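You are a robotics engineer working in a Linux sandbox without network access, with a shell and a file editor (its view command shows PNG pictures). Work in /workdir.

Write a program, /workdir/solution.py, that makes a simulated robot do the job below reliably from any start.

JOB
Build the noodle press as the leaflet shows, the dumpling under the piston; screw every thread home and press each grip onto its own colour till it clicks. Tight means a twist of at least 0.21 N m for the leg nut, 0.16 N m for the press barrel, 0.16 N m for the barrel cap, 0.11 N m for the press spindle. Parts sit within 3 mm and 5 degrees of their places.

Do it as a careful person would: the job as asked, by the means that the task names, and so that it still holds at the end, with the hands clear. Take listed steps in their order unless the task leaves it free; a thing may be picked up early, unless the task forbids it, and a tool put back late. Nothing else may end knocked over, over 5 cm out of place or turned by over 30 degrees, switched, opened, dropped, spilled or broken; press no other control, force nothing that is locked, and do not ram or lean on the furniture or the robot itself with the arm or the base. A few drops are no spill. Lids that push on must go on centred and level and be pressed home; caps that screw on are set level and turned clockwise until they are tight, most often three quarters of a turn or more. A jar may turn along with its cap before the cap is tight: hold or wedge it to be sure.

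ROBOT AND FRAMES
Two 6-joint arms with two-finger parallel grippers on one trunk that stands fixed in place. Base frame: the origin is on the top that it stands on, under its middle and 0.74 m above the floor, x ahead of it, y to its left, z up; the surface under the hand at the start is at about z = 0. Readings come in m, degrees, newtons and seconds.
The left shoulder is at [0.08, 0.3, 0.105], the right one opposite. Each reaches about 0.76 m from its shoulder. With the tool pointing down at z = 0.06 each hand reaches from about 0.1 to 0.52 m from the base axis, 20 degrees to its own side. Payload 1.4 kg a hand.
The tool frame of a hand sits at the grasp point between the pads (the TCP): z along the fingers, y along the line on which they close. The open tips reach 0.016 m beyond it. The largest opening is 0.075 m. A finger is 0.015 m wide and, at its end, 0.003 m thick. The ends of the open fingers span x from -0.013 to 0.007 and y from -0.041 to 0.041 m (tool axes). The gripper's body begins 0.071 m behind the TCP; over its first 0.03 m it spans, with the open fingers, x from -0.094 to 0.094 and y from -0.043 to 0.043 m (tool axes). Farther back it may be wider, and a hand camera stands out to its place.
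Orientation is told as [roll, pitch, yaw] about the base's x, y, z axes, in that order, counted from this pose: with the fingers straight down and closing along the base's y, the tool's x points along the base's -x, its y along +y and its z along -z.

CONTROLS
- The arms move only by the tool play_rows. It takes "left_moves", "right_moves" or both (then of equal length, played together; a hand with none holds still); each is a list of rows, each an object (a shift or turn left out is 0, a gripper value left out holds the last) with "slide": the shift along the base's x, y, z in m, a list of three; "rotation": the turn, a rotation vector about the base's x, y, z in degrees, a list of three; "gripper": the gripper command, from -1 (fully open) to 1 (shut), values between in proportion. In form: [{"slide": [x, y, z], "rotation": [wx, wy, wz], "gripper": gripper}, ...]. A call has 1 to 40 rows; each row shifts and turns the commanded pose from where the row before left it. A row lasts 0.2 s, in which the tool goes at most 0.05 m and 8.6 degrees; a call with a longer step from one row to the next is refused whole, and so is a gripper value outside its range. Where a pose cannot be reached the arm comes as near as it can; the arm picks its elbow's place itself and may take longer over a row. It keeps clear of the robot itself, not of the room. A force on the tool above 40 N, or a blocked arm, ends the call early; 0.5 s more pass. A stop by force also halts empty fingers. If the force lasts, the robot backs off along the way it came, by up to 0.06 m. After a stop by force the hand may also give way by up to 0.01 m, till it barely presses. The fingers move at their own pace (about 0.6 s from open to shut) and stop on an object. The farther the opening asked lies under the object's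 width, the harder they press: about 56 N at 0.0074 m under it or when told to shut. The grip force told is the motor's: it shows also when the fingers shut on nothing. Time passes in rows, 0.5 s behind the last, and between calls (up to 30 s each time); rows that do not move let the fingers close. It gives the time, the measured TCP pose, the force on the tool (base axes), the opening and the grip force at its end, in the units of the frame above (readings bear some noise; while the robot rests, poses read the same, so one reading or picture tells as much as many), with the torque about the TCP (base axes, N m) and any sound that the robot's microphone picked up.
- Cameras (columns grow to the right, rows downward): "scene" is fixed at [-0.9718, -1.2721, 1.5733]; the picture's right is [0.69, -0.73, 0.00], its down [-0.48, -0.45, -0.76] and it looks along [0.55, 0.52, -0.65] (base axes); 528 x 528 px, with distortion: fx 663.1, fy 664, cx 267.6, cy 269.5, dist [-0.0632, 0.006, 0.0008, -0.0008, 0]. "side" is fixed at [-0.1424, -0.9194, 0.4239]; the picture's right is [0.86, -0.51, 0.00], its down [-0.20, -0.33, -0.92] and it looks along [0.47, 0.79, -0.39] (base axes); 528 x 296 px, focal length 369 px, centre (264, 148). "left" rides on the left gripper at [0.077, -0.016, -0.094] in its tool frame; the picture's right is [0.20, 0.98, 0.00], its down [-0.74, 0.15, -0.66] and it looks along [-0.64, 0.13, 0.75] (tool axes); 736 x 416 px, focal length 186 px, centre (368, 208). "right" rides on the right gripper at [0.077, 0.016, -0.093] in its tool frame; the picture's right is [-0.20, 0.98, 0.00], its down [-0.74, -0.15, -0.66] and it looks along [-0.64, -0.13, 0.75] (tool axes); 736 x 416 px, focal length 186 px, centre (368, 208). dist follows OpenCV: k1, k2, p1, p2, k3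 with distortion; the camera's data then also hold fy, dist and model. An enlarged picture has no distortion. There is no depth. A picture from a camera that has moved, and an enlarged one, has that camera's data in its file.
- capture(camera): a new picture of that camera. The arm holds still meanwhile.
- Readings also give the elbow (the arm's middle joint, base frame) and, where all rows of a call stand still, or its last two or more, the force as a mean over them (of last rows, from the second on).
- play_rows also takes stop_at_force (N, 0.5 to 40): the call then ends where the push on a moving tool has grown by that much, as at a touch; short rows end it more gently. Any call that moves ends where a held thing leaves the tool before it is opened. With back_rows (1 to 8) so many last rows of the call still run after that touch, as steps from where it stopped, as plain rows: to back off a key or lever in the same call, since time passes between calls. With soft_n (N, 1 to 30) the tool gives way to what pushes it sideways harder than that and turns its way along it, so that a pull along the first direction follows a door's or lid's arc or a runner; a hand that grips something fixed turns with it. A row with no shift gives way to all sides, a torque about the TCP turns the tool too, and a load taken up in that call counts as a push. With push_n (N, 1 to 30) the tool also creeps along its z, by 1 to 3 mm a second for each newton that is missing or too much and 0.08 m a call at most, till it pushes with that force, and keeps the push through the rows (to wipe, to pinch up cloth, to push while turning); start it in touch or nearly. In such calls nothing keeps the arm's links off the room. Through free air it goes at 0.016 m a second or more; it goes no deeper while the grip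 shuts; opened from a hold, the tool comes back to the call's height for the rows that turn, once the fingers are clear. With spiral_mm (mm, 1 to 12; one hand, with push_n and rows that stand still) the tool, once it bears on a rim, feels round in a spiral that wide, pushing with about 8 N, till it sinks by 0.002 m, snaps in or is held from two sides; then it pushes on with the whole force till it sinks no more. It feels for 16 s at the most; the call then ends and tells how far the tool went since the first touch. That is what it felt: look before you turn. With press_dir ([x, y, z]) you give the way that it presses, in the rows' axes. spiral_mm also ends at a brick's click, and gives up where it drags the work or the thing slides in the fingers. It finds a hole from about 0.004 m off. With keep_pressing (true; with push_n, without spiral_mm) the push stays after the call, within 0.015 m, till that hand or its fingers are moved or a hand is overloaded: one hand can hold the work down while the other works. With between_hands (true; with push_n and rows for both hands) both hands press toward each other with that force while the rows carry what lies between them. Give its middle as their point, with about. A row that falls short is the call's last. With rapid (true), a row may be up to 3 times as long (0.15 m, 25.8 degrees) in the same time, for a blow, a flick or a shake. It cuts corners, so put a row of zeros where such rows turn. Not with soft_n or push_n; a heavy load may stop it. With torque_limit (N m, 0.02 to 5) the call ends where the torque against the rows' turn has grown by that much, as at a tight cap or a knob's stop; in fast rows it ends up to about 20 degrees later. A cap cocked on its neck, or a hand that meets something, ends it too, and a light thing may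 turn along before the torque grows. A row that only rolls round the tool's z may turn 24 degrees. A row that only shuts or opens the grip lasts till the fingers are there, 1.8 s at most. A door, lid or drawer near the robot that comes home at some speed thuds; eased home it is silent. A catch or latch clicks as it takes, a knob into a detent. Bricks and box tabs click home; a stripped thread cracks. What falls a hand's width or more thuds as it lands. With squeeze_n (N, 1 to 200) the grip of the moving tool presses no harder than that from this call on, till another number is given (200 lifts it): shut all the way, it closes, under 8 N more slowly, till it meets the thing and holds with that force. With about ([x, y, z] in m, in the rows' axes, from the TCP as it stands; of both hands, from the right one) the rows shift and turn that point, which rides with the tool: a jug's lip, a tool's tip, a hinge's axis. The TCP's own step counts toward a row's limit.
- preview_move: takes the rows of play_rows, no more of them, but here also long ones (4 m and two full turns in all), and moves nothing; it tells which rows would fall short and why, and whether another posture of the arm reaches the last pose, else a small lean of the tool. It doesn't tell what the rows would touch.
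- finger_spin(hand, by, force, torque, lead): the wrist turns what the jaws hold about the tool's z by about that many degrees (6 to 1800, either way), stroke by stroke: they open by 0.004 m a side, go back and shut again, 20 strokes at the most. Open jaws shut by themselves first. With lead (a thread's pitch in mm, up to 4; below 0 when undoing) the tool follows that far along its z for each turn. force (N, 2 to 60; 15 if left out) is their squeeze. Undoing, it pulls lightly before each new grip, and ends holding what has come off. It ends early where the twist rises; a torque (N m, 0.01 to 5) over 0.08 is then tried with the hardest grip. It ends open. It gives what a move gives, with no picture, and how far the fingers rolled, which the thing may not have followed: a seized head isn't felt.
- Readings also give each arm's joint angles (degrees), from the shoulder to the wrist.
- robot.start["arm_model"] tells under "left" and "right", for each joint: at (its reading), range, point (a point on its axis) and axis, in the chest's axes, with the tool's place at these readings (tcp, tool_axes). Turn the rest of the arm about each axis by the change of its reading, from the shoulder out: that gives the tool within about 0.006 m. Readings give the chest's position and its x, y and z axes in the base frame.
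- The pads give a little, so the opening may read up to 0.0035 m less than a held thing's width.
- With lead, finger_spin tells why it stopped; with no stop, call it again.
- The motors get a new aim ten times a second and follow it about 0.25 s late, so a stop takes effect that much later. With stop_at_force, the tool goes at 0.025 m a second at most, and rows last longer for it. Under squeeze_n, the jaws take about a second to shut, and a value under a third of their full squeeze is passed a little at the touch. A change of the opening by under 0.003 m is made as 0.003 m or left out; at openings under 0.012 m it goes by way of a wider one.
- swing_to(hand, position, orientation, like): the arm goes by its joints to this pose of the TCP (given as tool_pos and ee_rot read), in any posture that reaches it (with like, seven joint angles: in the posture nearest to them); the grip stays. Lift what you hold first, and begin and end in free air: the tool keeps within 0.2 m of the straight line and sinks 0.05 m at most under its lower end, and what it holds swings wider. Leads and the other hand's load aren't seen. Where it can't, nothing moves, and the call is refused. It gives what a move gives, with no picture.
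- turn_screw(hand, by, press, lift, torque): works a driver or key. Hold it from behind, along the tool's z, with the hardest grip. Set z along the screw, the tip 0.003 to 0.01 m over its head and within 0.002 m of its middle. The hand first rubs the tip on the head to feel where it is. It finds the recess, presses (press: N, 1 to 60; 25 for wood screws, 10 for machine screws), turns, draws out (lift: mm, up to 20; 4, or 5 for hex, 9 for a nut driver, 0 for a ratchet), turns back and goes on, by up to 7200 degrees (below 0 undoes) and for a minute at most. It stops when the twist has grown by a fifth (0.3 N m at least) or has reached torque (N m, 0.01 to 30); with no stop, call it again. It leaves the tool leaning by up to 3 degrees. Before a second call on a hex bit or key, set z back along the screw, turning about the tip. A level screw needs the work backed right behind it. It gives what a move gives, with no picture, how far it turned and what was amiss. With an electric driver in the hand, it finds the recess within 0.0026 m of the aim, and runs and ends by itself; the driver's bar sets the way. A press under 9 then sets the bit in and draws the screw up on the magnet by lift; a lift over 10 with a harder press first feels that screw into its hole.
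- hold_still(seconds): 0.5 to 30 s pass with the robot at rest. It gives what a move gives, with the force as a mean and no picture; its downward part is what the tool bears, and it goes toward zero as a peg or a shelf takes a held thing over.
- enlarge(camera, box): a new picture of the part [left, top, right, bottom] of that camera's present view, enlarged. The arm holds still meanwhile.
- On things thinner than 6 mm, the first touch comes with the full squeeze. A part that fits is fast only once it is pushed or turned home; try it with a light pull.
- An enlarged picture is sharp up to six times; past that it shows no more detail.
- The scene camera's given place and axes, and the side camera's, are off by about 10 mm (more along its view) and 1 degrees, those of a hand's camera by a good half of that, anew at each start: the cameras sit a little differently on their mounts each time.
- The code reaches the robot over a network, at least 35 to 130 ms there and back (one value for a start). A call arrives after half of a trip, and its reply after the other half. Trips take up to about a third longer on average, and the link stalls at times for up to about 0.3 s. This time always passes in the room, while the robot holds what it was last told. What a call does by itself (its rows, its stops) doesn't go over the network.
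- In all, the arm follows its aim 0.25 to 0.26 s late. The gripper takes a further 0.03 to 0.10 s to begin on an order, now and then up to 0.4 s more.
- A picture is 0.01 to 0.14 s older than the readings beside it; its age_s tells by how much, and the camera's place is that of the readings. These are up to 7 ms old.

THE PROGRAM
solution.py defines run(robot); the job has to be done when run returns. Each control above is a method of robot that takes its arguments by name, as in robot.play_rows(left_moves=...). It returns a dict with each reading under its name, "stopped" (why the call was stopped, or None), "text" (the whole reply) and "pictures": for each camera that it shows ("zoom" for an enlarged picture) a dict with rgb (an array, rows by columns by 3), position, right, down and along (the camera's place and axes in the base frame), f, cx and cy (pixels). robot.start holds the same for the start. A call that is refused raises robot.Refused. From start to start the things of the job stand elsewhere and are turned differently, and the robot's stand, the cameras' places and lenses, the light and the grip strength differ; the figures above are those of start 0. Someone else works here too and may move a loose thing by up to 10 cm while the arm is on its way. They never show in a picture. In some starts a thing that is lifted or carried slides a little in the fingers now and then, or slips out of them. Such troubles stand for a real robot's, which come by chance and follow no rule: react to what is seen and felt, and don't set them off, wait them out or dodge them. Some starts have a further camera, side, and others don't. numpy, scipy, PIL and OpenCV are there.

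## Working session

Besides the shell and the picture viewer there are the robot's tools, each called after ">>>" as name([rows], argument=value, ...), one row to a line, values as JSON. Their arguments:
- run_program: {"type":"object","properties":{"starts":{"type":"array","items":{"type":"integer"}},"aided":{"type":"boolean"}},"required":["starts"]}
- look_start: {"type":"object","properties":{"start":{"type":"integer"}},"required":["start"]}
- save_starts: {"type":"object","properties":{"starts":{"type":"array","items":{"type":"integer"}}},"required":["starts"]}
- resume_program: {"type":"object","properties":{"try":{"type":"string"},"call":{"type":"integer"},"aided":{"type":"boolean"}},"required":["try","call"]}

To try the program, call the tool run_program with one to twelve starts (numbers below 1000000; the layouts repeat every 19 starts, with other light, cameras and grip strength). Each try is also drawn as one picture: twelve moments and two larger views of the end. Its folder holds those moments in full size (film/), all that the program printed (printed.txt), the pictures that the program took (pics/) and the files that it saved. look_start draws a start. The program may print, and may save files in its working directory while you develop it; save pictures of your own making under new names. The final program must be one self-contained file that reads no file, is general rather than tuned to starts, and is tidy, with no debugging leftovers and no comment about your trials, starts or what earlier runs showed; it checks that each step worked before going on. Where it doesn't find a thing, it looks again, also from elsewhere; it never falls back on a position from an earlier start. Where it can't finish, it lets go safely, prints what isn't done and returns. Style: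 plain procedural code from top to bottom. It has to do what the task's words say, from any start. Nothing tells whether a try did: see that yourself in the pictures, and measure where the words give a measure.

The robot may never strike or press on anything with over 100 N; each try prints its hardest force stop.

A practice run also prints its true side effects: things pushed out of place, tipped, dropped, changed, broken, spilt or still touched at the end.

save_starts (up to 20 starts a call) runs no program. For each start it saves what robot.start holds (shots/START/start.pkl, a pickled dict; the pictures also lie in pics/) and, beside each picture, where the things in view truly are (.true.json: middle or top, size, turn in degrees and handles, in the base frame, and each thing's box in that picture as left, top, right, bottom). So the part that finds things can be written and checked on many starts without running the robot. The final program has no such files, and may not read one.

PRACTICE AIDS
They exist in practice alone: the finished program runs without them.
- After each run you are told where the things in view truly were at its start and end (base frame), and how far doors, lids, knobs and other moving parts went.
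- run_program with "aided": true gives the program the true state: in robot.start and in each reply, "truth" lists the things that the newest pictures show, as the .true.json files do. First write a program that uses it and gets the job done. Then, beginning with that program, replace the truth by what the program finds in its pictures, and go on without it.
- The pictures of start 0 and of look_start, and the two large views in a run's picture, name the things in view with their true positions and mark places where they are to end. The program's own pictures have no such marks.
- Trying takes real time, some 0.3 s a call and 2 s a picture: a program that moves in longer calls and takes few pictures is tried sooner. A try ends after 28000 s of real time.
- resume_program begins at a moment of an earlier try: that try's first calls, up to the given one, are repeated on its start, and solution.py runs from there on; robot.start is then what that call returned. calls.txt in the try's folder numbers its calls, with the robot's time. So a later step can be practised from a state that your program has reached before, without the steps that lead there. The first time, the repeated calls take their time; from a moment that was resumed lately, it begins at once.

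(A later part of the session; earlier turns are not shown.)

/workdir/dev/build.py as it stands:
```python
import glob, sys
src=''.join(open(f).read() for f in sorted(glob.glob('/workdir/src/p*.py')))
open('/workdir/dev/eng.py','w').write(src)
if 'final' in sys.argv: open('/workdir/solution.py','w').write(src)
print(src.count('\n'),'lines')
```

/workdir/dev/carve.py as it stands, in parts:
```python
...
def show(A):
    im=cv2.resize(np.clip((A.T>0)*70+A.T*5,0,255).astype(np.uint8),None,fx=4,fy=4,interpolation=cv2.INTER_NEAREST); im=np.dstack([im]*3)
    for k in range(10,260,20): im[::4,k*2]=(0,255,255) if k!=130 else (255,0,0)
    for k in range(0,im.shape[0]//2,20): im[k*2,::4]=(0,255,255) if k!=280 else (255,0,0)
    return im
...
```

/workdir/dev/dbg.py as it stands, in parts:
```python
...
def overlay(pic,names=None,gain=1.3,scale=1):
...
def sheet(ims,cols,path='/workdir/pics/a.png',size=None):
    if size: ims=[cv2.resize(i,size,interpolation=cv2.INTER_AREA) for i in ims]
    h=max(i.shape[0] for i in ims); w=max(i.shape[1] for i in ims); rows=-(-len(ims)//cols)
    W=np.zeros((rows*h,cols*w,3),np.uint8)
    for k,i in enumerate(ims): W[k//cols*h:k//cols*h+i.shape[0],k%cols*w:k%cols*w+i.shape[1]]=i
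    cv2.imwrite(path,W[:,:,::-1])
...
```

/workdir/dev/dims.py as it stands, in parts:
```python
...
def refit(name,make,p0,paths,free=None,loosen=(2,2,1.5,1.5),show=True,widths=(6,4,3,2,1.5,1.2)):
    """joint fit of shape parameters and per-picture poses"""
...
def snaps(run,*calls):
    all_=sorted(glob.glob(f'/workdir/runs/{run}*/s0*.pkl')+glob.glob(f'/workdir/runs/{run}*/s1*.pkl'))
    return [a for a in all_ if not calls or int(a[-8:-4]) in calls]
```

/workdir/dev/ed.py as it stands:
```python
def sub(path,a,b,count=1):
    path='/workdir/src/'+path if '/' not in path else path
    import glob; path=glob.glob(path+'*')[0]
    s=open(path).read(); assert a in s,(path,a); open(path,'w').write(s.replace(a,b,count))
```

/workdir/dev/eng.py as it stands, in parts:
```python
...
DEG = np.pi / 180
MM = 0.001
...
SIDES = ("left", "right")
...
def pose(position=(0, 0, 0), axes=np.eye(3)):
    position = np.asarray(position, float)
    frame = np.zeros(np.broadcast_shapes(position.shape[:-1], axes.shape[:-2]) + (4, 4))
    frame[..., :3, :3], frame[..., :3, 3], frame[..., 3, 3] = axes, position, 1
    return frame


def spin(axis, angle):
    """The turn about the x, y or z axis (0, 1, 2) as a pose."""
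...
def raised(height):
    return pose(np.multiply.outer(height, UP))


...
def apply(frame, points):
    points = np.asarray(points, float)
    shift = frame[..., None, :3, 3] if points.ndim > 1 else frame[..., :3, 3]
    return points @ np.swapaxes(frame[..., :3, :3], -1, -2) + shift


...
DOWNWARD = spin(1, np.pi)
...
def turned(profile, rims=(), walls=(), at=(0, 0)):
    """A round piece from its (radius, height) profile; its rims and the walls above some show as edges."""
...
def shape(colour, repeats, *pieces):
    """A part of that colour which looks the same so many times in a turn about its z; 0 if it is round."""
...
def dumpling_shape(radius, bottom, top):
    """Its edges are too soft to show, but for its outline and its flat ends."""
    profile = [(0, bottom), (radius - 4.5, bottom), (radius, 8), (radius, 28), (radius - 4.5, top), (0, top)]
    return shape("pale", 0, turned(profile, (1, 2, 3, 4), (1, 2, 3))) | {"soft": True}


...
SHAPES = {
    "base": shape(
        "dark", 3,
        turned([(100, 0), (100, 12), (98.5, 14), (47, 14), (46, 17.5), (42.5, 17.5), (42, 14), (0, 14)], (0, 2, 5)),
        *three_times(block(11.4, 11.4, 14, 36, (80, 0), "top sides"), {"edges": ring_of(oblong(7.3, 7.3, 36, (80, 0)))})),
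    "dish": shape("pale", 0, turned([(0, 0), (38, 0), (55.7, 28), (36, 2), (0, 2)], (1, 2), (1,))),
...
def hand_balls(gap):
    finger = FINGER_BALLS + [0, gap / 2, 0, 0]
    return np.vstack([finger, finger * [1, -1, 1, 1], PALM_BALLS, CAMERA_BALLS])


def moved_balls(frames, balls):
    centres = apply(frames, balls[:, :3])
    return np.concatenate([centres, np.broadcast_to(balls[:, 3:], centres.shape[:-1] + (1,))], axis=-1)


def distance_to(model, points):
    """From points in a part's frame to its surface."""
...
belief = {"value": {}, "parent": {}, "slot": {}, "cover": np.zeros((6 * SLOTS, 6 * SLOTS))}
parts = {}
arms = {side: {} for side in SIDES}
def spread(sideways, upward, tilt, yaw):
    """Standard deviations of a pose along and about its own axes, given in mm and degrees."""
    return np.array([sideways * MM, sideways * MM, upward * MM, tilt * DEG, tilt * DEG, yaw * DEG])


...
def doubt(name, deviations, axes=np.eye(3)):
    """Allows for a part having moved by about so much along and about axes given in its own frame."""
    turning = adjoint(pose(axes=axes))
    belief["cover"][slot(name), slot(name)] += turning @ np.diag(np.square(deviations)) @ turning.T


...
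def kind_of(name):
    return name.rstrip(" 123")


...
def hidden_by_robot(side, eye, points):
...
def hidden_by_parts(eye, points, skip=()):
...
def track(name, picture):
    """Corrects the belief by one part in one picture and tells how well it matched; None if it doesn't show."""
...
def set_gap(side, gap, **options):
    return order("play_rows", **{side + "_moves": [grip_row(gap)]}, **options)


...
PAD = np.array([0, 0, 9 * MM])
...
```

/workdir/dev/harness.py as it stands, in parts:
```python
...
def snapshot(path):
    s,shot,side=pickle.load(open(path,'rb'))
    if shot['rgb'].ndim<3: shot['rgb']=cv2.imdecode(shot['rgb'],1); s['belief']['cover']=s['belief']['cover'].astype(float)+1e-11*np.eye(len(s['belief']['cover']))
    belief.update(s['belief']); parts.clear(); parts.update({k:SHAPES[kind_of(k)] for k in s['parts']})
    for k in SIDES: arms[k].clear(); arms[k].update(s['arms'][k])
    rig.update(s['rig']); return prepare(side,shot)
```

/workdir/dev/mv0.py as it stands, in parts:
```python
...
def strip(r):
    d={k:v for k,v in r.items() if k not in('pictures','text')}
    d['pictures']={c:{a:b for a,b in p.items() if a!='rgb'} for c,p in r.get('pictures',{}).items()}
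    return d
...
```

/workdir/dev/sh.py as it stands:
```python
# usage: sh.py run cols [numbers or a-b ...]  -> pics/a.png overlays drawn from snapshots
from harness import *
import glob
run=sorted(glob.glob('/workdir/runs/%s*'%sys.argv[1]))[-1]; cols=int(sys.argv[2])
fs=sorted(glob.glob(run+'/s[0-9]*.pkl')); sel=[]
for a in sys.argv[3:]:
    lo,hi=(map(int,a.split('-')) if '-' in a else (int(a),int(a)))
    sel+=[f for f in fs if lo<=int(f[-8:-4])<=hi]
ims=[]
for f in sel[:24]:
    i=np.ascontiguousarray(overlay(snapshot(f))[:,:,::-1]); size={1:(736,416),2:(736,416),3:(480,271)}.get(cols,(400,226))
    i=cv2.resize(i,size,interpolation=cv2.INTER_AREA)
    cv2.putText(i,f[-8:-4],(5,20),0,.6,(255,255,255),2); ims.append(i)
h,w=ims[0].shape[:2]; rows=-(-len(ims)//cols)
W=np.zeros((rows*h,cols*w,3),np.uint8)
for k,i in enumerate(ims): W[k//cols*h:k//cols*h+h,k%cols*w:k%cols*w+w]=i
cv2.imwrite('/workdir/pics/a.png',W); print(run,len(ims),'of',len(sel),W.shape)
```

```bash
cd /workdir && cut -c1-170 runs/053_start1/trace.txt | head -70; python dev/sh.py 053 4 96-130
```

```text
[91 t90] take dumpling left cost 0.49 placing 0.24 tilt 8 [ 0.471  0.171 -0.   ]
h45 (42) tilt 2>180>180 dyaw -79 shift -83 45  38.3/1.5 38.3/1.7
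[118 t118] take dumpling left cost 0.32 placing 0.25 tilt 8 [0.15  0.459 0.   ]
   [132] stopped in row 1 (left hand): the held thing left the tool; the commanded pose is now the measured one
h50 (0) tilt 180>180>180 dyaw 0 shift 0 0  35.4/4.3 38.2/0.0
[145 t139] take dumpling left cost 0.27 placing 0.23 tilt 8 [0.241 0.482 0.   ]
it is no longer where it was
[149 t141] find dumpling
[157 t149] found dumpling [0.166 0.465 0.023] lean 79 [([0.166, 0.468], -104.0, 180, 0.0)]
[161 t151] take dumpling left cost 1.23 placing 0.31 tilt 60 [0.166 0.465 0.023]
it is no longer where it was
[166 t158] find dumpling
[170 t161] found dumpling [ 0.147  0.465 -0.014] lean 9 [([0.166, 0.468], -104.0, 180, 0.0)]
[172 t164] take dumpling left cost 0.30 placing 0.25 tilt 8 [ 0.147  0.465 -0.014]
it is no longer where it was
[177 t169] find dumpling
[189 t179] found dumpling [ 0.156  0.467 -0.011] lean 3 [([0.166, 0.468], -104.0, 180, 0.0)]
[191 t181] take dumpling left cost 0.32 placing 0.26 tilt 8 [ 0.156  0.467 -0.011]
   [206] stopped in row 1 (left hand): the held thing left the tool; the commanded pose is now the measured one
   [210 t194] SLID? dumpling 0.52 [-2.2 -4.2  6.9  4.2 -0.1  4.6]
   [213 t196] SLID? dumpling 0.53 [-1.5 -4.5  6.4  1.8 -1.   2.1]
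h55 (56) tilt 180>180>180 dyaw 1 shift 0 1  38.0/0.0 38.2/0.7
[219 t203] take dumpling left cost 0.31 placing 0.27 tilt 8 [0.239 0.48  0.   ]
   [232 t213] SLID? dumpling 0.53 [-1.6 -3.6  5.2  1.1 -1.7  0.6]
   [234 t215] SLID? dumpling 0.53 [-1.  -2.4  4.2  0.8 -2.4  1.6]
   [236 t217] SLID? dumpling 0.50 [-0.6 -0.9  1.9  0.8 -1.1  0.3]
h55 (54) tilt 180>180>180 dyaw 0 shift 0 0  38.2/0.4 38.2/0.5
[242 t224] take dumpling left cost 0.29 placing 0.25 tilt 8 [0.241 0.48  0.   ]
   [254 t234] SLID? dumpling 0.61 [-1.6 -2.7  4.8  0.6 -1.8  0.7]
   [256 t236] SLID? dumpling 0.55 [ 0.   0.1  0.4  0.5 -0.2  0. ]
   [258 t238] SLID? dumpling 0.53 [ 0.1  0.  -0.6 -0.6  0.  -0. ]
h50 (52) tilt 180>180>180 dyaw 0 shift 0 0  39.0/0.8 38.2/0.9
[264 t244] take dumpling left cost 0.30 placing 0.27 tilt 8 [0.24 0.48 0.  ]
   [274 t252] SLID? dumpling 0.55 [-0.7  0.3 -1.5 -0.5  1.  -0.5]
   [276 t254] SLID? dumpling 0.60 [-0.4  0.4 -1.  -0.3  0.3  0. ]
   [278 t256] SLID? dumpling 0.63 [-0.8 -2.3  3.6  0.2 -2.2  0.4]
h55 (55) tilt 180>180>180 dyaw 0 shift 4 1  38.2/0.8 38.2/0.7
[284 t262] take dumpling left cost 0.32 placing 0.28 tilt 8 [0.242 0.484 0.   ]
   [299 t275] SLID? dumpling 0.67 [-1.6 -2.5  4.6  1.1 -1.6  3.2]
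   [301 t277] SLID? dumpling 0.54 [-0.  -0.1  0.1  0.2 -0.1  0.2]
h60 (61) tilt 180>180>180 dyaw 0 shift 0 0  39.0/0.0 38.2/0.9
[309 t285] take dumpling left cost 0.29 placing 0.25 tilt 8 [0.239 0.48  0.   ]
   [324 t298] SLID? dumpling 0.61 [-0.5 -2.4  4.3 -0.7 -2.5  0.3]
   [326 t300] SLID? dumpling 0.52 [ 0.4  0.8  0.3  0.4 -0.6 -0.1]
h50 (50) tilt 180>180>180 dyaw 0 shift 0 0  37.7/0.4 37.8/0.4
[334 t308] take dumpling left cost 0.32 placing 0.29 tilt 8 [0.241 0.48  0.   ]
it is no longer where it was
[338 t310] find dumpling
[381 t346] found dumpling [0.258 0.489 0.013] lean 84 [([0.255, 0.485], -122.0, 180, 0.0)]
[381 t346] take dumpling left cost 1.76 placing 1.53 tilt 52 [0.258 0.489 0.013]
it is no longer where it was
[385 t350] find dumpling
[449 t418] found dumpling [ 0.24   0.484 -0.006] lean 6 [([0.255, 0.485], -122.0, 180, 0.0)]
[449 t418] take dumpling left cost 0.32 placing 0.29 tilt 8 [ 0.24   0.484 -0.006]
   [460] stopped in row 1 (left hand): the held thing left the tool; the commanded pose is now the measured one
   [461 t432] SLID? dumpling 0.54 [-2.9 -5.   6.7 -1.  -2.3  1.5]
   [463 t434] SLID? dumpling 0.51 [-1.6 -2.4  2.  -2.9 -2.1  0.6]
h60 (63) tilt 178>87>87 dyaw -15 shift -8 -35  37.9/0.9 37.9/0.7
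[471 t442] find dumpling
[474 t444] found dumpling [0.274 0.439 0.019] lean 87 [([0.273, 0.451], -130.0, 87, -0.011)]
[474 t444] take dumpling left cost 0.58 placing 0.20 tilt 53 [0.274 0.439 0.019]
h55 (55) tilt 1>0>0 dyaw -1 shift 1 1  38.3/1.8 38.3/1.6
[494 t468] take dumpling left cost 0.32 placing 0.28 tilt 8 [0.239 0.483 0.   ]
   [506] stopped in row 1 (left hand): the held thing left the tool; the commanded pose is now the measured one
   [507 t479] SLID? dumpling 0.62 [-1.1 -1.3  0.3  1.2  1.   0.1]
   [509 t481] SLID? dumpling 0.62 [-0.6 -1.8  0.5  0.6  0.  -0.7]
h60 (61) tilt 0>0>0 dyaw 0 shift -6 1  36.6/2.9 36.6/3.9
== [517] end  sim 489 real 342 (waiting 277)Traceback (most recent call last):
  File "/workdir/dev/sh.py", line 14, in <module>
    h,w=ims[0].shape[:2]; rows=-(-len(ims)//cols)
        ~~~^^^
IndexError: list index out of range
```

```bash
cd /workdir && ls runs/053_start1/pics | grep -v json | tr '\n' ' ' | cut -c1-1500; grep -n "enlarge" runs/053_start1/calls.txt | awk '{print $1,$2}' | tr '\n' ' ' | cut -c1-1500; head -100 runs/053_start1/calls.txt | tail -12
```

```text
107_zoom.png 110_left.png 111_zoom.png 117_zoom.png 124_zoom.png 126_zoom.png 129_zoom.png 142_left.png 143_zoom.png 148_zoom.png 154_zoom.png 158_zoom.png 161_zoom.png 171_left.png 172_zoom.png 175_left.png 176_zoom.png 180_left.png 181_zoom.png 190_left.png 191_zoom.png 194_left.png 195_zoom.png 202_left.png 203_zoom.png 206_left.png 207_zoom.png 210_left.png 211_zoom.png 215_left.png 216_zoom.png 222_left.png 223_zoom.png 228_zoom.png 235_zoom.png 238_zoom.png 241_zoom.png 251_left.png 252_zoom.png 255_zoom.png 262_zoom.png 264_zoom.png 266_zoom.png 276_left.png 277_zoom.png 282_zoom.png 285_zoom.png 288_zoom.png 290_zoom.png 300_left.png 301_zoom.png 304_zoom.png 307_zoom.png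 309_zoom.png 311_zoom.png 321_left.png 322_zoom.png 327_zoom.png 334_zoom.png 336_zoom.png 338_zoom.png 347_left.png 348_zoom.png 354_zoom.png 360_zoom.png 362_zoom.png 364_zoom.png 374_left.png 375_zoom.png 378_left.png 379_zoom.png 382_left.png 383_zoom.png 386_left.png 387_zoom.png 388_zoom.png 392_left.png 393_zoom.png 396_left.png 397_zoom.png 400_left.png 401_zoom.png 404_left.png 405_zoom.png 408_left.png 409_zoom.png 411_left.png 414_left.png 415_zoom.png 416_zoom.png 419_left.png 420_zoom.png 423_left.png 424_zoom.png 426_left.png 427_zoom.png 429_left.png 430_zoom.png 432_left.png 433_zoom.png 434_zoom.png 438_left.png 439_zoom.png 442_left.png 443_zoom.png 445_left.png 446_zoom.png 448_left.png 449_zoom.png 450_zoom.png 452_left.png 456_left.png 459_left.png 460_zoom.png 462_left.png 464_l
9:9 9.8 13:13 12.9 17:17 15.2 21:21 17.4 25:25 20.2 28:28 23.9 33:33 32.1 36:36 34.8 39:39 38.2 43:43 46.6 46:46 48.8 49:49 51.0 53:53 53.8 57:57 56.6 60:60 61.7 63:63 64.6 67:67 71.7 72:72 80.0 73:73 80.4 74:74 80.7 75:75 81.0 76:76 81.3 77:77 81.6 78:78 82.0 79:79 82.5 80:80 82.9 81:81 83.2 85:85 86.0 89:89 89.6 90:90 90.0 91:91 90.2 95:95 95.4 100:100 99.9 106:106 105.0 108:108 106.7 110:110 110.2 123:123 120.8 127:127 123.5 133:133 128.7 136:136 130.8 139:139 132.8 149:149 142.1 153:153 145.1 157:157 149.4 166:166 159.2 170:170 162.0 177:177 169.4 181:181 172.7 185:185 176.5 189:189 179.4 196:196 183.8 201:201 187.3 207:207 192.6 210:210 194.6 213:213 196.6 223:223 205.8 226:226 208.4 232:232 213.4 234:234 215.3 236:236 217.1 246:246 226.2 251:251 230.6 254:254 234.1 256:256 235.9 258:258 237.7 268:268 247.0 271:271 249.7 274:274 252.2 276:276 254.1 278:278 255.9 288:288 265.0 293:293 269.3 299:299 275.1 301:301 277.0 303:303 278.7 313:313 288.1 318:318 292.4 324:324 298.0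 326:326 299.9 328:328 301.6 338:338 311.0 342:342 313.5 346:346 316.2 350:350 320.0 351:351 320.4 355:355 324.6 359:359 328.8 363:363 331.6 367:367 334.7 371:371 337.4 376:376 342.8 377:377 343.1 381:381 346.8 385:385 350.7 388:388 353.6 391:391 356.9 394:394 360.2 395:395 360.5 399:399 364.2 403:403 367.8 406:406 370.3 409:409 372.8 410:410 373.3 419:419 386.6 424:424 391.3 427:427 394.6 428:428 395.1 431:431 397.8 441:441 409.6 442:442 410.0 446:446 412.7 449:449 419.1 453:453 424.7 458:458 429.2 461:
89 89.6 s enlarge
90 90.0 s enlarge
91 90.2 s enlarge
92 91.3 s play_rows
93 94.8 s play_rows
94 94.9 s capture
95 95.4 s enlarge
96 96.8 s play_rows
97 97.6 s play_rows
98 98.4 s play_rows
99 99.8 s play_rows
100 99.9 s enlarge
```

```bash
cd /workdir && python - <<'E'
import cv2,numpy as np,glob
fs=sorted(glob.glob('runs/053_start1/pics/*_zoom.png'))
pick=[f for f in fs if int(f.split('/')[-1][:3]) in (111,117,124,143,148,252,255,262)]+fs[-13:-9]
ims=[]
for f in pick:
    i=cv2.imread(f); i=cv2.convertScaleAbs(cv2.resize(i,(490,277),interpolation=cv2.INTER_AREA),alpha=1.25); cv2.putText(i,f.split('/')[-1][:3],(5,20),0,.6,(0,0,255),2); ims.append(i)
cv2.imwrite('pics/a.png',np.vstack([np.hstack(ims[k:k+3]) for k in range(0,12,3)]))
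E
```

```text
(no output)
```

View /workdir/pics/a.png

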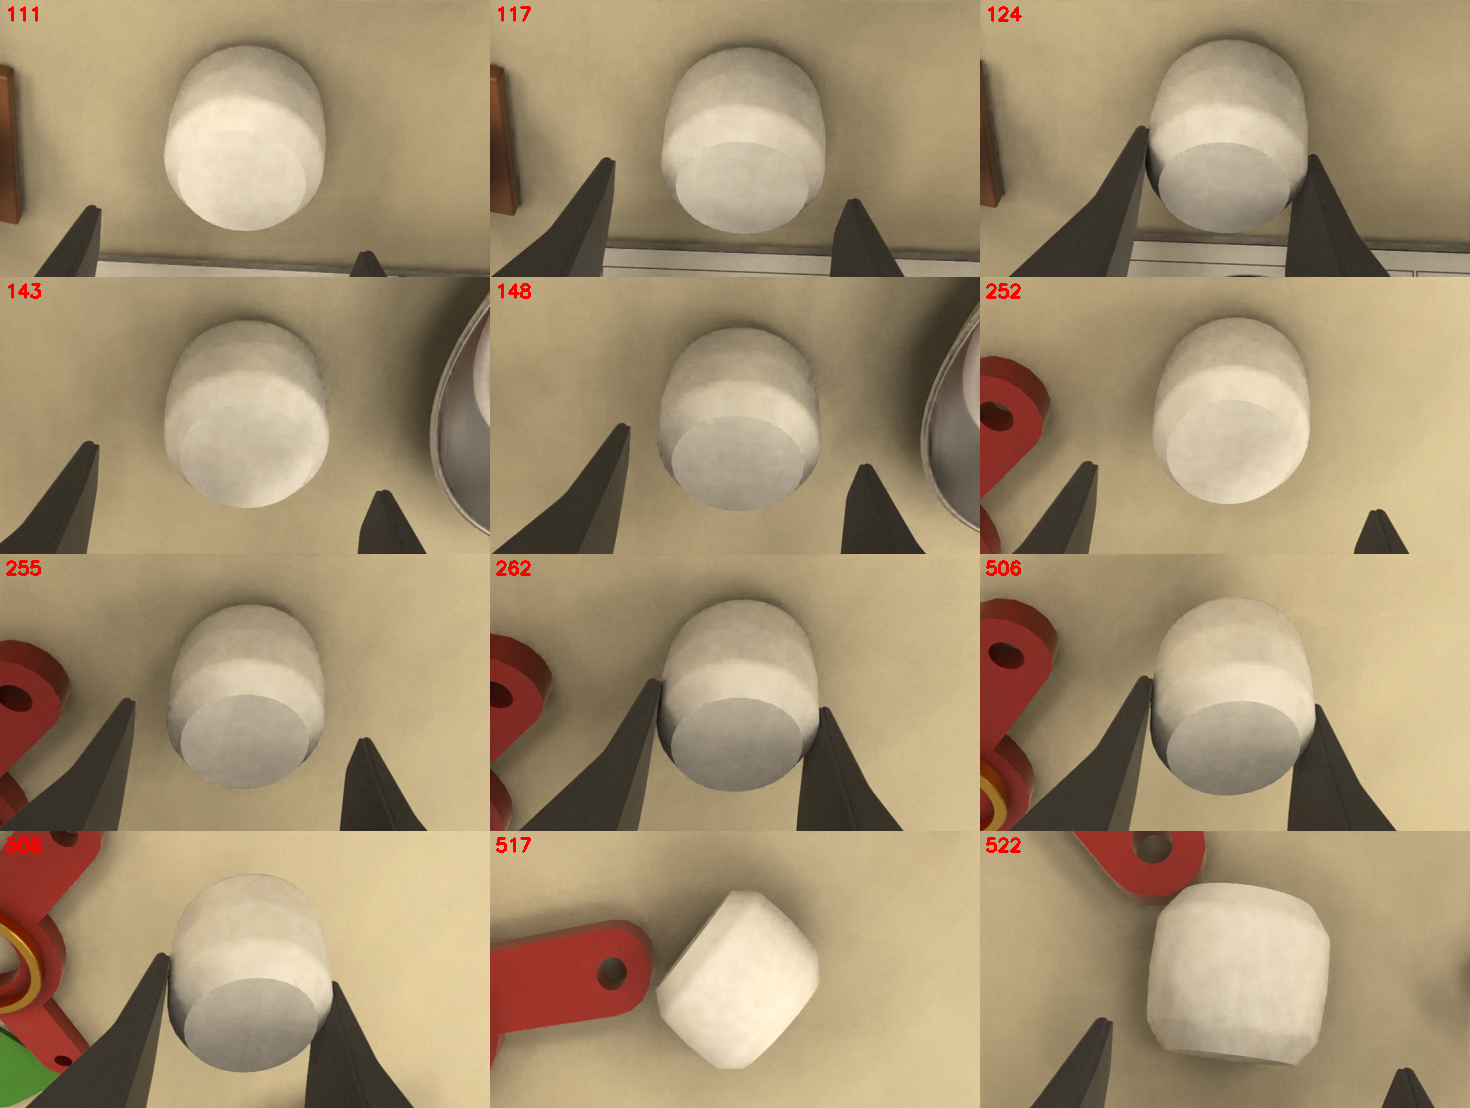

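```bash
cd /workdir && cat dev/t12.py; cat dev/dims.py; grep dumpling runs/050_start1/matches.txt | awk '{printf "%s ", $1}' | cut -c1-900
```

```text
from dims import *
ims=[]
for p in snaps('046',731,732,736,742,744,749,755,758,759,778,779,805,808,811,813,816):
    pic=snapshot(p)
    if 'dumpling' not in parts: continue
    if belief['parent']['dumpling'] in SIDES: parts['dumpling']=SHAPES['squeezed dumpling']
    else: doubt('dumpling',spread(2,1,1,1))
    t=time.time(); m=track('dumpling',pic); print(p[-9:],m,round(time.time()-t,2),where('dumpling')[:3,3].round(4))
    ims.append(overlay(pic,['dumpling']))
sheet(ims,4,size=(414,234))
from harness import *
import copy, glob
from scipy.optimize import least_squares
def refit(name,make,p0,paths,free=None,loosen=(2,2,1.5,1.5),show=True,widths=(6,4,3,2,1.5,1.2)):
    """joint fit of shape parameters and per-picture poses"""
    data=[]
    for path in paths:
        pic=snapshot(path)
        if name not in parts: continue
        cam=pic['side']+' camera'
        data.append(dict(pic=pic,T=inverse(where(cam))@where(name),path=path,x=np.zeros(6)))
    p=np.array(p0,float); sd=spread(*loosen)
    for w in widths:
        n=len(p); A=[];b=[]
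        for k,d in enumerate(data):
            pic=snapshot(d['path']); cam=pic['side']+' camera'; T=d['T']@nudge(d['x'])
            belief['value'][name]=inverse(where(belief['parent'][name]))@where(cam)@T
            parts[name]=make(*p); eye=inverse(T)[:3,3]
            s0,num=outline(parts[name],eye); vis,_=visible_edges(name,pic)
            keep=(np.abs(s0[:,None,:3]-vis[None,:,:3]).sum(2)<1e-9).any(1) if len(vis) else np.zeros(len(s0),bool)
            if keep.sum()<10: continue
            px,nr,sp,sc,mv=project_edges(pic,T,s0[keep]); near=max(1,.17*MM*sc.mean())
            off,st=nearest_edges(pic,px,nr,w*near)
            J=np.zeros((keep.sum(),n+6*len(data))); J[:,n+6*k:n+6*k+6]=mv
            for i in range(n):
                q=p.copy(); q[i]+=.002; s1,_=outline(make(*q),eye)
                if len(s1)==len(s0): J[:,i]=((project_edges(pic,T,s1[keep])[0]-px)*nr).sum(1)/.002
            wt=np.sqrt(np.minimum(sp,6)/6*np.minimum(st/.05,1))/(1+(off/(.6*w*near))**2)/near
            A.append(J*wt[:,None]); b.append(off*wt)
            P=np.zeros((6,J.shape[1])); P[:,n+6*k:n+6*k+6]=np.diag(1/sd); A.append(P); b.append(-d['x']/sd)
            d['good']=np.mean((st>pic['faint'])&(abs(off)<1.2*near)); d['im']=overlay(pic,[name])
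        P=np.zeros((n,n+6*len(data))); P[:,:n]=np.diag([1/2 if free is None or i in free else 1e3 for i in range(n)]); A.append(P); b.append(P[:,:n]@(np.array(p0)-p))
        x=np.linalg.lstsq(np.vstack(A),np.concatenate(b),rcond=None)[0]; p+=x[:n]
        for k,d in enumerate(data): d['x']+=x[n+6*k:n+6*k+6]
    print(name,p.round(2),'good',np.round([d.get('good',0) for d in data],2))
    if show: sheet([d['im'] for d in data if 'im' in d][:9],3,size=(552,312))
    return p
def snaps(run,*calls):
    all_=sorted(glob.glob(f'/workdir/runs/{run}*/s0*.pkl')+glob.glob(f'/workdir/runs/{run}*/s1*.pkl'))
    return [a for a in all_ if not calls or int(a[-8:-4]) in calls]
[94] [95] [98] [103] [105] [107] [120] [121] [138] [139] [145] [151] [154] [157] [167] [168] [173] [178] [180] [182] [207] [208] [212] [216] [219] [227] [238] [239] [241] [247] [249] [251] [260] [261] [266] [271] [273] [275] [286] [287] [292] [302] [303] [307] [311] [313] [315] [325] [326] [329] [335] [337] [339] [351] [352] [358] [361] [364] [367] [380] [381] [387] 
```

```bash
cd /workdir && PYTHONPATH=dev python - <<'E'
from ed import sub
sub('p2','''def dumpling_shape(radius, bottom, top):
    """Its edges are too soft to show, but for its outline and its flat ends."""
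    profile = [(0, bottom), (radius - 4.5, bottom), (radius, 8), (radius, 28), (radius - 4.5, top), (0, top)]
    return shape("pale", 0, turned(profile, (1, 2, 3, 4), (1, 2, 3))) | {"soft": True}
''','''def dumpling_shape(end, shoulder, belly, low, top):
    """Its edges are too soft to show, but for its outline and its flat ends."""
    profile = [(0, 0), (end, 0), (shoulder, low), (belly, top / 2), (shoulder, top - low), (end, top), (0, top)]
    return shape("pale", 0, turned(profile, (1, 2, 3, 4, 5), (1, 2, 3, 4))) | {"soft": True}
''')
sub('p2','''    "dumpling": dumpling_shape(21, 0, 36),
    "squeezed dumpling": dumpling_shape(19, 0, 37),''','''    "dumpling": dumpling_shape(15, 20, 21, 5, 36),
    "squeezed dumpling": dumpling_shape(14.5, 19, 20, 5, 36.5),''')
E
python dev/build.py; cat > dev/t14.py <<'E'
from dims import *
refit('dumpling',dumpling_shape,[15,20,21,5,36],snaps('050',95,98,139,145,168,173,239,241,261,266,208,212),free=[0,1,3],loosen=(4,3,3,3),show=False)
refit('dumpling',dumpling_shape,[15,20,21,5,36],snaps('050',103,105,107,151,154,157,247,249,251,271,273,275),free=[0,1,2,3],loosen=(4,3,3,3))
E
cd dev && python t14.py
```

```text
2113 lines
dumpling [15.78 20.27 21.    6.3  36.  ] good [0.92 0.84 0.88 0.68 0.91 0.87 0.97 0.91 0.86 0.85 0.9  0.64]
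dumpling [14.68 19.38 20.23  5.58 36.  ] good [0.41 0.24 0.21 0.44 0.34 0.32 0.32 0.37 0.39 0.3  0.27 0.22]
```

View /workdir/pics/a.png

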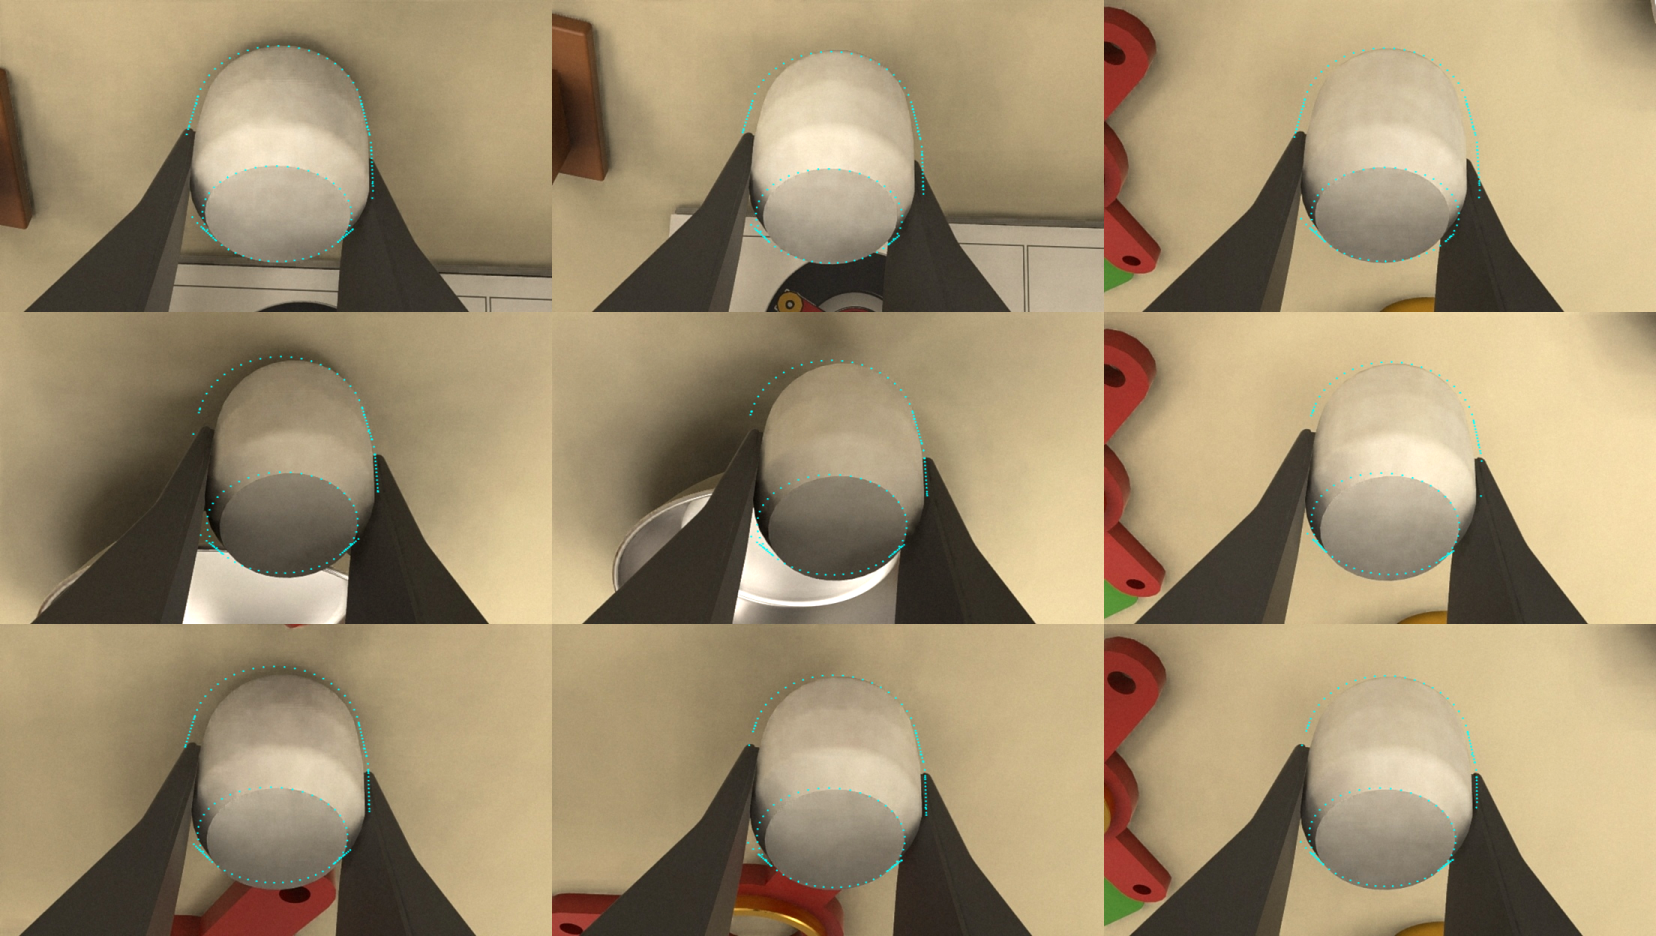

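```bash
cd /workdir && PYTHONPATH=dev python - <<'E'
from ed import sub
sub('p2','''def dumpling_shape(end, shoulder, belly, low, top):
    """Its edges are too soft to show, but for its outline and its flat ends."""
    profile = [(0, 0), (end, 0), (shoulder, low), (belly, top / 2), (shoulder, top - low), (end, top), (0, top)]
    return shape("pale", 0, turned(profile, (1, 2, 3, 4, 5), (1, 2, 3, 4))) | {"soft": True}


''','')
sub('p2','''    "dumpling": dumpling_shape(15, 20, 21, 5, 36),
    "squeezed dumpling": dumpling_shape(14.5, 19, 20, 5, 36.5),''','''    "dumpling": shape("pale", 0, turned(
        [(0, 0), (15.8, 0), (20.2, 6), (21, 18), (20.2, 30), (15.8, 36), (0, 36)], (1, 2, 3, 4, 5), (1, 2, 3, 4))),''')
sub('p4','''    if parts[name].get("soft") and shown.any():
        sides = ConvexHull(pixels).equations
        outermost = (pixels @ sides[:, :2].T + sides[:, 2]).max(axis=1) > -0.005 * np.ptp(pixels, axis=0).max()
        shown &= outermost | (np.abs(samples[:, 2] - parts[name]["middle"][2]) > 17.9 * MM)
    if shown.any():
        shown[shown] = ~(hidden_by_robot(picture["side"], camera[:3, 3], points[shown])
                         | hidden_by_parts(camera[:3, 3], points[shown]))
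''','''    if name == "dumpling" and shown.any():
        shown &= soft_edges(samples, pixels)
        samples = squashed(name, samples)
    if shown.any():
        shown[shown] = ~(hidden_by_robot(picture["side"], camera[:3, 3], apply(frame, samples[shown, :3]))
                         | hidden_by_parts(camera[:3, 3], points[shown]))
''')
sub('p4','''def visible_edges(name, picture):''','''def soft_edges(samples, pixels):
    """Of the dumpling's edges only its outline and its flat ends show."""
    sides = ConvexHull(pixels).equations
    outermost = (pixels @ sides[:, :2].T + sides[:, 2]).max(axis=1) > -0.005 * np.ptp(pixels, axis=0).max()
    return outermost | (np.abs(samples[:, 2] - 18 * MM) > 17.9 * MM)


def squashed(name, samples):
    """The dumpling's edge samples as the fingers flatten it, if they hold it."""
    if belief["parent"][name] not in SIDES:
        return samples
    closing = belief["value"][name][1, :3]
    lost = 1 - min((arms[belief["parent"][name]]["gap"] + SQUASH) / 0.042, 1)
    return samples - lost * np.outer((samples[:, :3] - parts[name]["middle"]) @ closing, np.r_[closing, 0, 0, 0])


SQUASH = 0


def visible_edges(name, picture):''')
sub('p4','''(0.8 if parts[name].get("soft") else 0.05)''','''(0.4 if name == "dumpling" else 0.05)''')
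sub('p7','''    parts[name] = SHAPES.get("squeezed " + name, parts[name])
''','')
sub('p7','''    parts[name] = SHAPES[kind_of(name)]
    set_gap(side, min''','''    set_gap(side, min''')
E
python dev/build.py; cat > dev/t14.py <<'E'
from dims import *
for sq in (-1,0,1,2):
  eng.SQUASH=sq*MM; ms=[]; ims=[]
  for p in snaps('050',103,105,107,151,154,157,247,249,251,271,273,275):
    pic=snapshot(p); doubt('dumpling',spread(3,3,2,2))
    m=track('dumpling',pic); ms.append((round(m,2),round(arms['left']['gap']*1000,1))); ims.append(overlay(pic,['dumpling']))
  print(sq,np.mean([m[0] for m in ms]).round(2),ms)
  if sq==0: sheet(ims[:9],3,size=(490,277))
E
cd dev && python t14.py | sed 's/np.float64//g'
```

```text
2123 lines
-1 0.66 [((0.73), 37.9), ((0.65), 34.8), ((0.53), 34.8), ((0.8), 35.5), ((0.68), 35.3), ((0.62), 35.3), ((0.79), 36.6), ((0.64), 36.5), ((0.54), 36.5), ((0.75), 36.0), ((0.65), 35.8), ((0.53), 35.8)]
0 0.75 [((0.8), 37.9), ((0.74), 34.8), ((0.68), 34.8), ((0.83), 35.5), ((0.77), 35.3), ((0.7), 35.3), ((0.79), 36.6), ((0.79), 36.5), ((0.6), 36.5), ((0.84), 36.0), ((0.76), 35.8), ((0.7), 35.8)]
1 0.86 [((0.9), 37.9), ((0.87), 34.8), ((0.85), 34.8), ((0.84), 35.5), ((0.91), 35.3), ((0.83), 35.3), ((0.9), 36.6), ((0.94), 36.5), ((0.76), 36.5), ((0.85), 36.0), ((0.9), 35.8), ((0.81), 35.8)]
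2 0.74 [((0.71), 37.9), ((0.83), 34.8), ((0.82), 34.8), ((0.71), 35.5), ((0.78), 35.3), ((0.7), 35.3), ((0.7), 36.6), ((0.78), 36.5), ((0.67), 36.5), ((0.74), 36.0), ((0.74), 35.8), ((0.72), 35.8)]
```

```bash
cd /workdir && PYTHONPATH=dev python - <<'E'
from ed import sub
sub('p4','''["gap"] + SQUASH) / 0.042, 1)''','''["gap"] + MM) / 0.042, 1)''')
sub('p4','''SQUASH = 0


''','')
E
awk '/DONE piston/,0' runs/049_start1/trace.txt | cut -c1-190 | head -70
```

```text
[764 t1016] DONE piston [([0.334, 0.227], 32.0, 21, 0.131)]
== [764] piston  sim 1016 real 1066 (waiting 1010)
[768 t1018] take cap left cost 1.43 placing 1.17 tilt 23 [ 0.089 -0.002  0.   ]
   [792 t1041] fit 0.77 [ 5.5  3.8 21.6  1.6 -0.6] [ 4.9  3.8 21.4  2.  -0.6] F[3 0 1] T-0.04 g30.4 [([0.324, 0.231], -150.0, 2, 0.183)]
   [797 t1046] fit 0.68 [ 0.5  0.3  8.8 -0.4  0. ] [ 0.9 -0.   9.1 -0.5  0.1] F[0 0 6] T-0.01 g30.4 [([0.328, 0.228], -151.0, 1, 0.172)]
   [797 t1046] entered [ 0.9 -0.   9.1 -0.5  0.1] F[0 0 6] T-0.01 g30.4
   [798 t1047] lowered [ 0.6  0.2  0.7 -0.7  0.2] F[ 0  1 10] T0.00 g30.4 [([0.328, 0.228], -151.0, 1, 0.171)]
   [800 t1049] height 6.1
   [805 t1058] wind 138/140 tilt 22 z167.7 F[-2 -1  0] T0.07 g61.4 [([0.33, 0.227], 73.0, 0, 0.167)]
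   [810 t1067] wind 143/145 tilt 30 z166.9 F[-3 -1  0] T0.00 g61.7 [([0.33, 0.228], -44.0, 0, 0.167)]
   [811 t1067] height 4.4
   [816 t1076] wind 138/140 tilt 22 z165.9 F[-2  0  0] T0.04 g61.6 [([0.33, 0.227], -171.0, 0, 0.166)]
   [821 t1086] wind 138/140 tilt 23 z165.1 F[-3 -2  0] T0.04 g60.7 [([0.33, 0.228], 64.0, 0, 0.165)]
   [822 t1086] height 3.6
   [825 t1094] wind 136/140 tilt 22 z164.9 F[-2  0 -1] T0.10 g61.2 [([0.33, 0.227], -65.0, 0, 0.165)]
   [830 t1103] wind 138/140 tilt 23 z164.1 F[-3  0  1] T0.09 g61.6 [([0.33, 0.227], 161.0, 0, 0.164)]
   [831 t1103] height 2.1
   [836 t1113] wind 138/140 tilt 22 z163.4 F[-3 -1 -1] T0.06 g60.5 [([0.33, 0.227], 40.0, 0, 0.163)]
   [841 t1122] wind 143/145 tilt 21 z162.6 F[-3  0  0] T0.05 g61.7 [([0.33, 0.227], -85.0, 0, 0.162)]
   [842 t1122] height 0.8
   [847] stopped in row 9 (left hand): the torque grew by the amount asked; the commanded pose is now the measured one
   [847 t1131] wind 87/145 tilt 21 z162.3 F[ 1 -1  2] T-0.09 g61.1 [([0.33, 0.228], -149.0, 0, 0.162)]
   [849 t1132] height -0.0
   [852 t1138] wind 3/5 tilt 22 z162.2 F[ 0 -2  0] T0.05 g60.8 [([0.33, 0.227], -150.0, 0, 0.162)]
   [853 t1139] wind 5/5 tilt 22 z162.2 F[ 0 -2  2] T0.09 g60.8 [([0.33, 0.227], -155.0, 0, 0.162)]
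   [854 t1140] wind 5/5 tilt 22 z162.2 F[ 1 -1  0] T0.10 g60.8 [([0.33, 0.227], -160.0, 0, 0.162)]
   [855 t1142] wind 5/5 tilt 22 z162.1 F[ 0 -1  3] T0.08 g60.8 [([0.33, 0.227], -165.0, 0, 0.162)]
   [856 t1143] wind 5/5 tilt 22 z162.1 F[ 3 -2  4] T0.07 g60.8 [([0.33, 0.228], -170.0, 0, 0.162)]
   [857 t1145] wind 5/5 tilt 22 z162.1 F[ 1 -3  3] T0.08 g60.8 [([0.33, 0.228], -175.0, 0, 0.162)]
   [858 t1146] wind 5/5 tilt 22 z162.1 F[ 3 -2  1] T0.09 g60.8 [([0.33, 0.228], 180.0, 0, 0.162)]
   [859 t1148] wind 5/5 tilt 22 z162.0 F[ 1 -4  4] T0.11 g60.8 [([0.33, 0.228], 175.0, 0, 0.162)]
   [860 t1149] wind 3/5 tilt 22 z162.0 F[ 0 -5  3] T0.52 g60.8 [([0.33, 0.228], 172.0, 0, 0.162)]
[862 t1152] DONE cap [([0.33, 0.227], 172.0, 0, 0.162)]
== [862] cap  sim 1152 real 1254 (waiting 1194)
[862 t1152] take spindle left cost 2.84 placing 1.50 tilt 38 [ 0.438 -0.081  0.006]
   [883 t1173] fit 0.76 [ 1.   4.6 40.9  0.2 -0.3] [-0.6  3.9 41.2  0.2 -0.6] F[ 1  0 -1] T-0.04 g15.5 [([0.328, 0.23], 27.0, 1, 0.203)]
   [891 t1182] fit 0.79 [ 1.7 -3.9 30.2 -0.3  0.3] [-0.6 -2.5 31.8  0.8  1.5] F[ 0  0 -4] T-0.04 g15.5 [([0.332, 0.225], 26.0, 3, 0.192)]
   [899 t1191] fit 0.76 [ 0.8 -3.6 30.6 -0.2  0.2] [-1.1 -5.3 32.4 -2.   1.5] F[-2  2 -5] T-0.03 g15.5 [([0.332, 0.224], 27.0, 3, 0.193)]
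   [907 t1200] fit 0.75 [-0.1 -1.2 31.5 -0.   0.1] [-2.3  1.2 32.6  2.2  0.3] F[-1  2 -4] T-0.05 g15.6 [([0.329, 0.227], 27.0, 3, 0.196)]
   [913 t1208] entered [ 0.3 -0.1 22.8 -0.6 -0.3] F[-5  1  3] T0.01 g15.5
   [914 t1210] lowered [ 1.2 -0.4 11.4 -1.  -0.8] F[-5  0 14] T-0.02 g15.5 [([0.33, 0.227], 26.0, 5, 0.186)]
   [916 t1212] height 21.6
   [917] heard: thud
   [918] heard: thud
   [921 t1220] wind 104/105 tilt 54 z183.3 F[-2 -1 -1] T0.04 g0.0 []
   [922 t1220] height 20.4
spindle: it did not come tight
   [926 t1224] height 20.3
spindle: it did not come tight
   [927 t1224] height 20.3
spindle: it did not come tight
   [928 t1224] height 20.3
spindle: it did not come tight
   [929 t1224] height 20.3
spindle: it did not come tight
   [930 t1224] height 20.3
spindle: it did not come tight
   [931 t1224] height 20.3
spindle: it did not come tight
   [932 t1224] height 20.3
spindle: it did not come tight
   [933 t1224] height 20.3
spindle: it did not come tight
   [934 t1224] height 20.3
spindle: it did not come tight
[934 t1224] FAILED spindle []
== [934] spindle  sim 1224 real 1352 (waiting 1285)
Not done: spindle, red grip, green grip
== [936] end  sim 1234 real 1355 (waiting 1288)
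```

```bash
cd /workdir && python dev/build.py && cd dev && python - <<'E'
from dbg import *
B=SHAPES['barrel']
for h in (24,27,30):
  for tilt in (7.5,15,22.5,30,37.5):
    g=raised(h*MM)@spin(1,-tilt*DEG)@DOWNWARD@pose(-PAD); out=[]
    for above in (0,2,4,6,8,12):
        b=moved_balls(raised((39+above)*MM)@g,hand_balls(.020))
        out.append((distance_to(B,b[:,:3])-b[:,3]).min()/MM)
    print('piston pad',h,'tilt',tilt,np.round(out,1))
for tilt in (7.5,15,22.5,30):
    g=raised(31*MM)@spin(1,-tilt*DEG)@DOWNWARD@pose(-PAD); out=[]
    for above in (50,52,54,56):
        b=moved_balls(raised((3+above)*MM)@g,hand_balls(.046))
        out.append((distance_to(B,b[:,:3])-b[:,3]).min()/MM)
    print('dumpling tilt',tilt,np.round(out,1))
E
python - <<'E'
import re,collections,numpy as np
M=collections.defaultdict(list)
for l in open('/workdir/runs/049_start1/matches.txt'):
    n=int(l[1:l.index(']')]); it=re.findall(r'([a-z ]+?(?: \d)?) (\d\.\d\d)',l[l.index(']')+1:])
    if n>91 and n<915:
        for k,v in it[:2]: M[k.strip()].append((float(v),n))
for k,v in M.items():
    v.sort(); print(k,len(v),'median',v[len(v)//2][0],v[:7])
E
```

```text
2120 lines
piston pad 24 tilt 7.5 [-2.  -0.2  1.7  3.2  3.2  4.8]
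piston pad 24 tilt 15 [1.  2.7 4.  4.  4.4 6.5]
piston pad 24 tilt 22.5 [3.4 4.5 4.5 5.  5.8 7.4]
piston pad 24 tilt 30 [1.1 2.7 3.7 3.9 4.5 6.9]
piston pad 24 tilt 37.5 [-1.5  0.2  2.1  3.   3.3  5.4]
piston pad 27 tilt 7.5 [0.8 2.7 3.2 3.4 4.2 6.9]
piston pad 27 tilt 15 [3.6 4.  4.1 4.8 5.8 7.6]
piston pad 27 tilt 22.5 [4.5 4.7 5.3 6.3 7.4 8.1]
piston pad 27 tilt 30 [3.6 3.8 4.2 5.  6.2 7.7]
piston pad 27 tilt 37.5 [1.1 3.  3.1 3.7 4.7 7.3]
piston pad 30 tilt 7.5 [3.2 3.2 3.8 4.8 6.2 8.1]
piston pad 30 tilt 15 [4.  4.4 5.3 6.5 7.4 8.7]
piston pad 30 tilt 22.5 [5.  5.8 6.8 7.4 7.8 9.3]
piston pad 30 tilt 30 [3.9 4.5 5.6 6.9 7.4 8.9]
piston pad 30 tilt 37.5 [3.  3.3 4.2 5.4 6.8 8.3]
dumpling tilt 7.5 [-1.6  0.4  2.4  4.4]
dumpling tilt 15 [-1.9 -0.1  1.9  3.9]
dumpling tilt 22.5 [-1.6 -0.5  1.5  3.5]
dumpling tilt 30 [-1.6 -0.8  1.2  3.2]
dish 7 median 0.86 [(0.81, 98), (0.81, 114), (0.86, 99), (0.86, 111), (0.87, 105), (0.91, 118), (0.95, 126)]
barrel 31 median 0.87 [(0.56, 800), (0.56, 849), (0.68, 797), (0.68, 831), (0.73, 822), (0.76, 658), (0.76, 842)]
base 18 median 0.82 [(0.5, 709), (0.62, 622), (0.65, 350), (0.72, 118), (0.73, 153), (0.75, 476), (0.75, 511)]
leg 1 13 median 0.89 [(0.7, 143), (0.71, 135), (0.79, 129), (0.8, 141), (0.86, 145), (0.86, 153), (0.89, 320)]
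leg 2 14 median 0.89 [(0.64, 175), (0.74, 141), (0.82, 135), (0.85, 171), (0.86, 180), (0.86, 182), (0.87, 395)]
spindle 22 median 0.83 [(0.63, 867), (0.7, 872), (0.73, 212), (0.75, 907), (0.76, 878), (0.76, 883), (0.76, 899)]
leg 3 19 median 0.87 [(0.56, 206), (0.72, 536), (0.75, 598), (0.77, 180), (0.77, 604), (0.8, 544), (0.82, 202)]
plate 38 median 0.91 [(0.42, 307), (0.55, 312), (0.78, 640), (0.8, 376), (0.81, 350), (0.82, 476), (0.85, 650)]
cap 19 median 0.75 [(0.54, 634), (0.57, 822), (0.62, 800), (0.62, 842), (0.64, 811), (0.64, 849), (0.65, 831)]
nut 1 11 median 0.76 [(0.68, 325), (0.7, 272), (0.71, 320), (0.73, 278), (0.75, 337), (0.76, 312), (0.77, 301)]
green grip 3 median 0.65 [(0.57, 287), (0.65, 784), (0.78, 787)]
nut 2 11 median 0.78 [(0.68, 376), (0.7, 351), (0.76, 367), (0.76, 417), (0.76, 429), (0.78, 356), (0.78, 406)]
nut 3 26 median 0.79 [(0.65, 562), (0.66, 448), (0.67, 483), (0.68, 452), (0.68, 454), (0.69, 477), (0.72, 503)]
die 6 median 0.89 [(0.77, 634), (0.77, 640), (0.82, 650), (0.89, 623), (0.91, 631), (0.93, 627)]
dumpling 6 median 0.63 [(0.58, 710), (0.61, 715), (0.61, 720), (0.63, 718), (0.8, 724), (1.0, 733)]
rack 7 median 0.63 [(0.4, 720), (0.53, 715), (0.63, 718), (0.63, 878), (0.67, 872), (0.76, 880), (0.8, 867)]
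piston 7 median 0.76 [(0.35, 764), (0.68, 750), (0.73, 736), (0.76, 753), (0.89, 737), (0.9, 742), (0.96, 748)]
leaflet 1 median 1.0 [(1.0, 866)]
```

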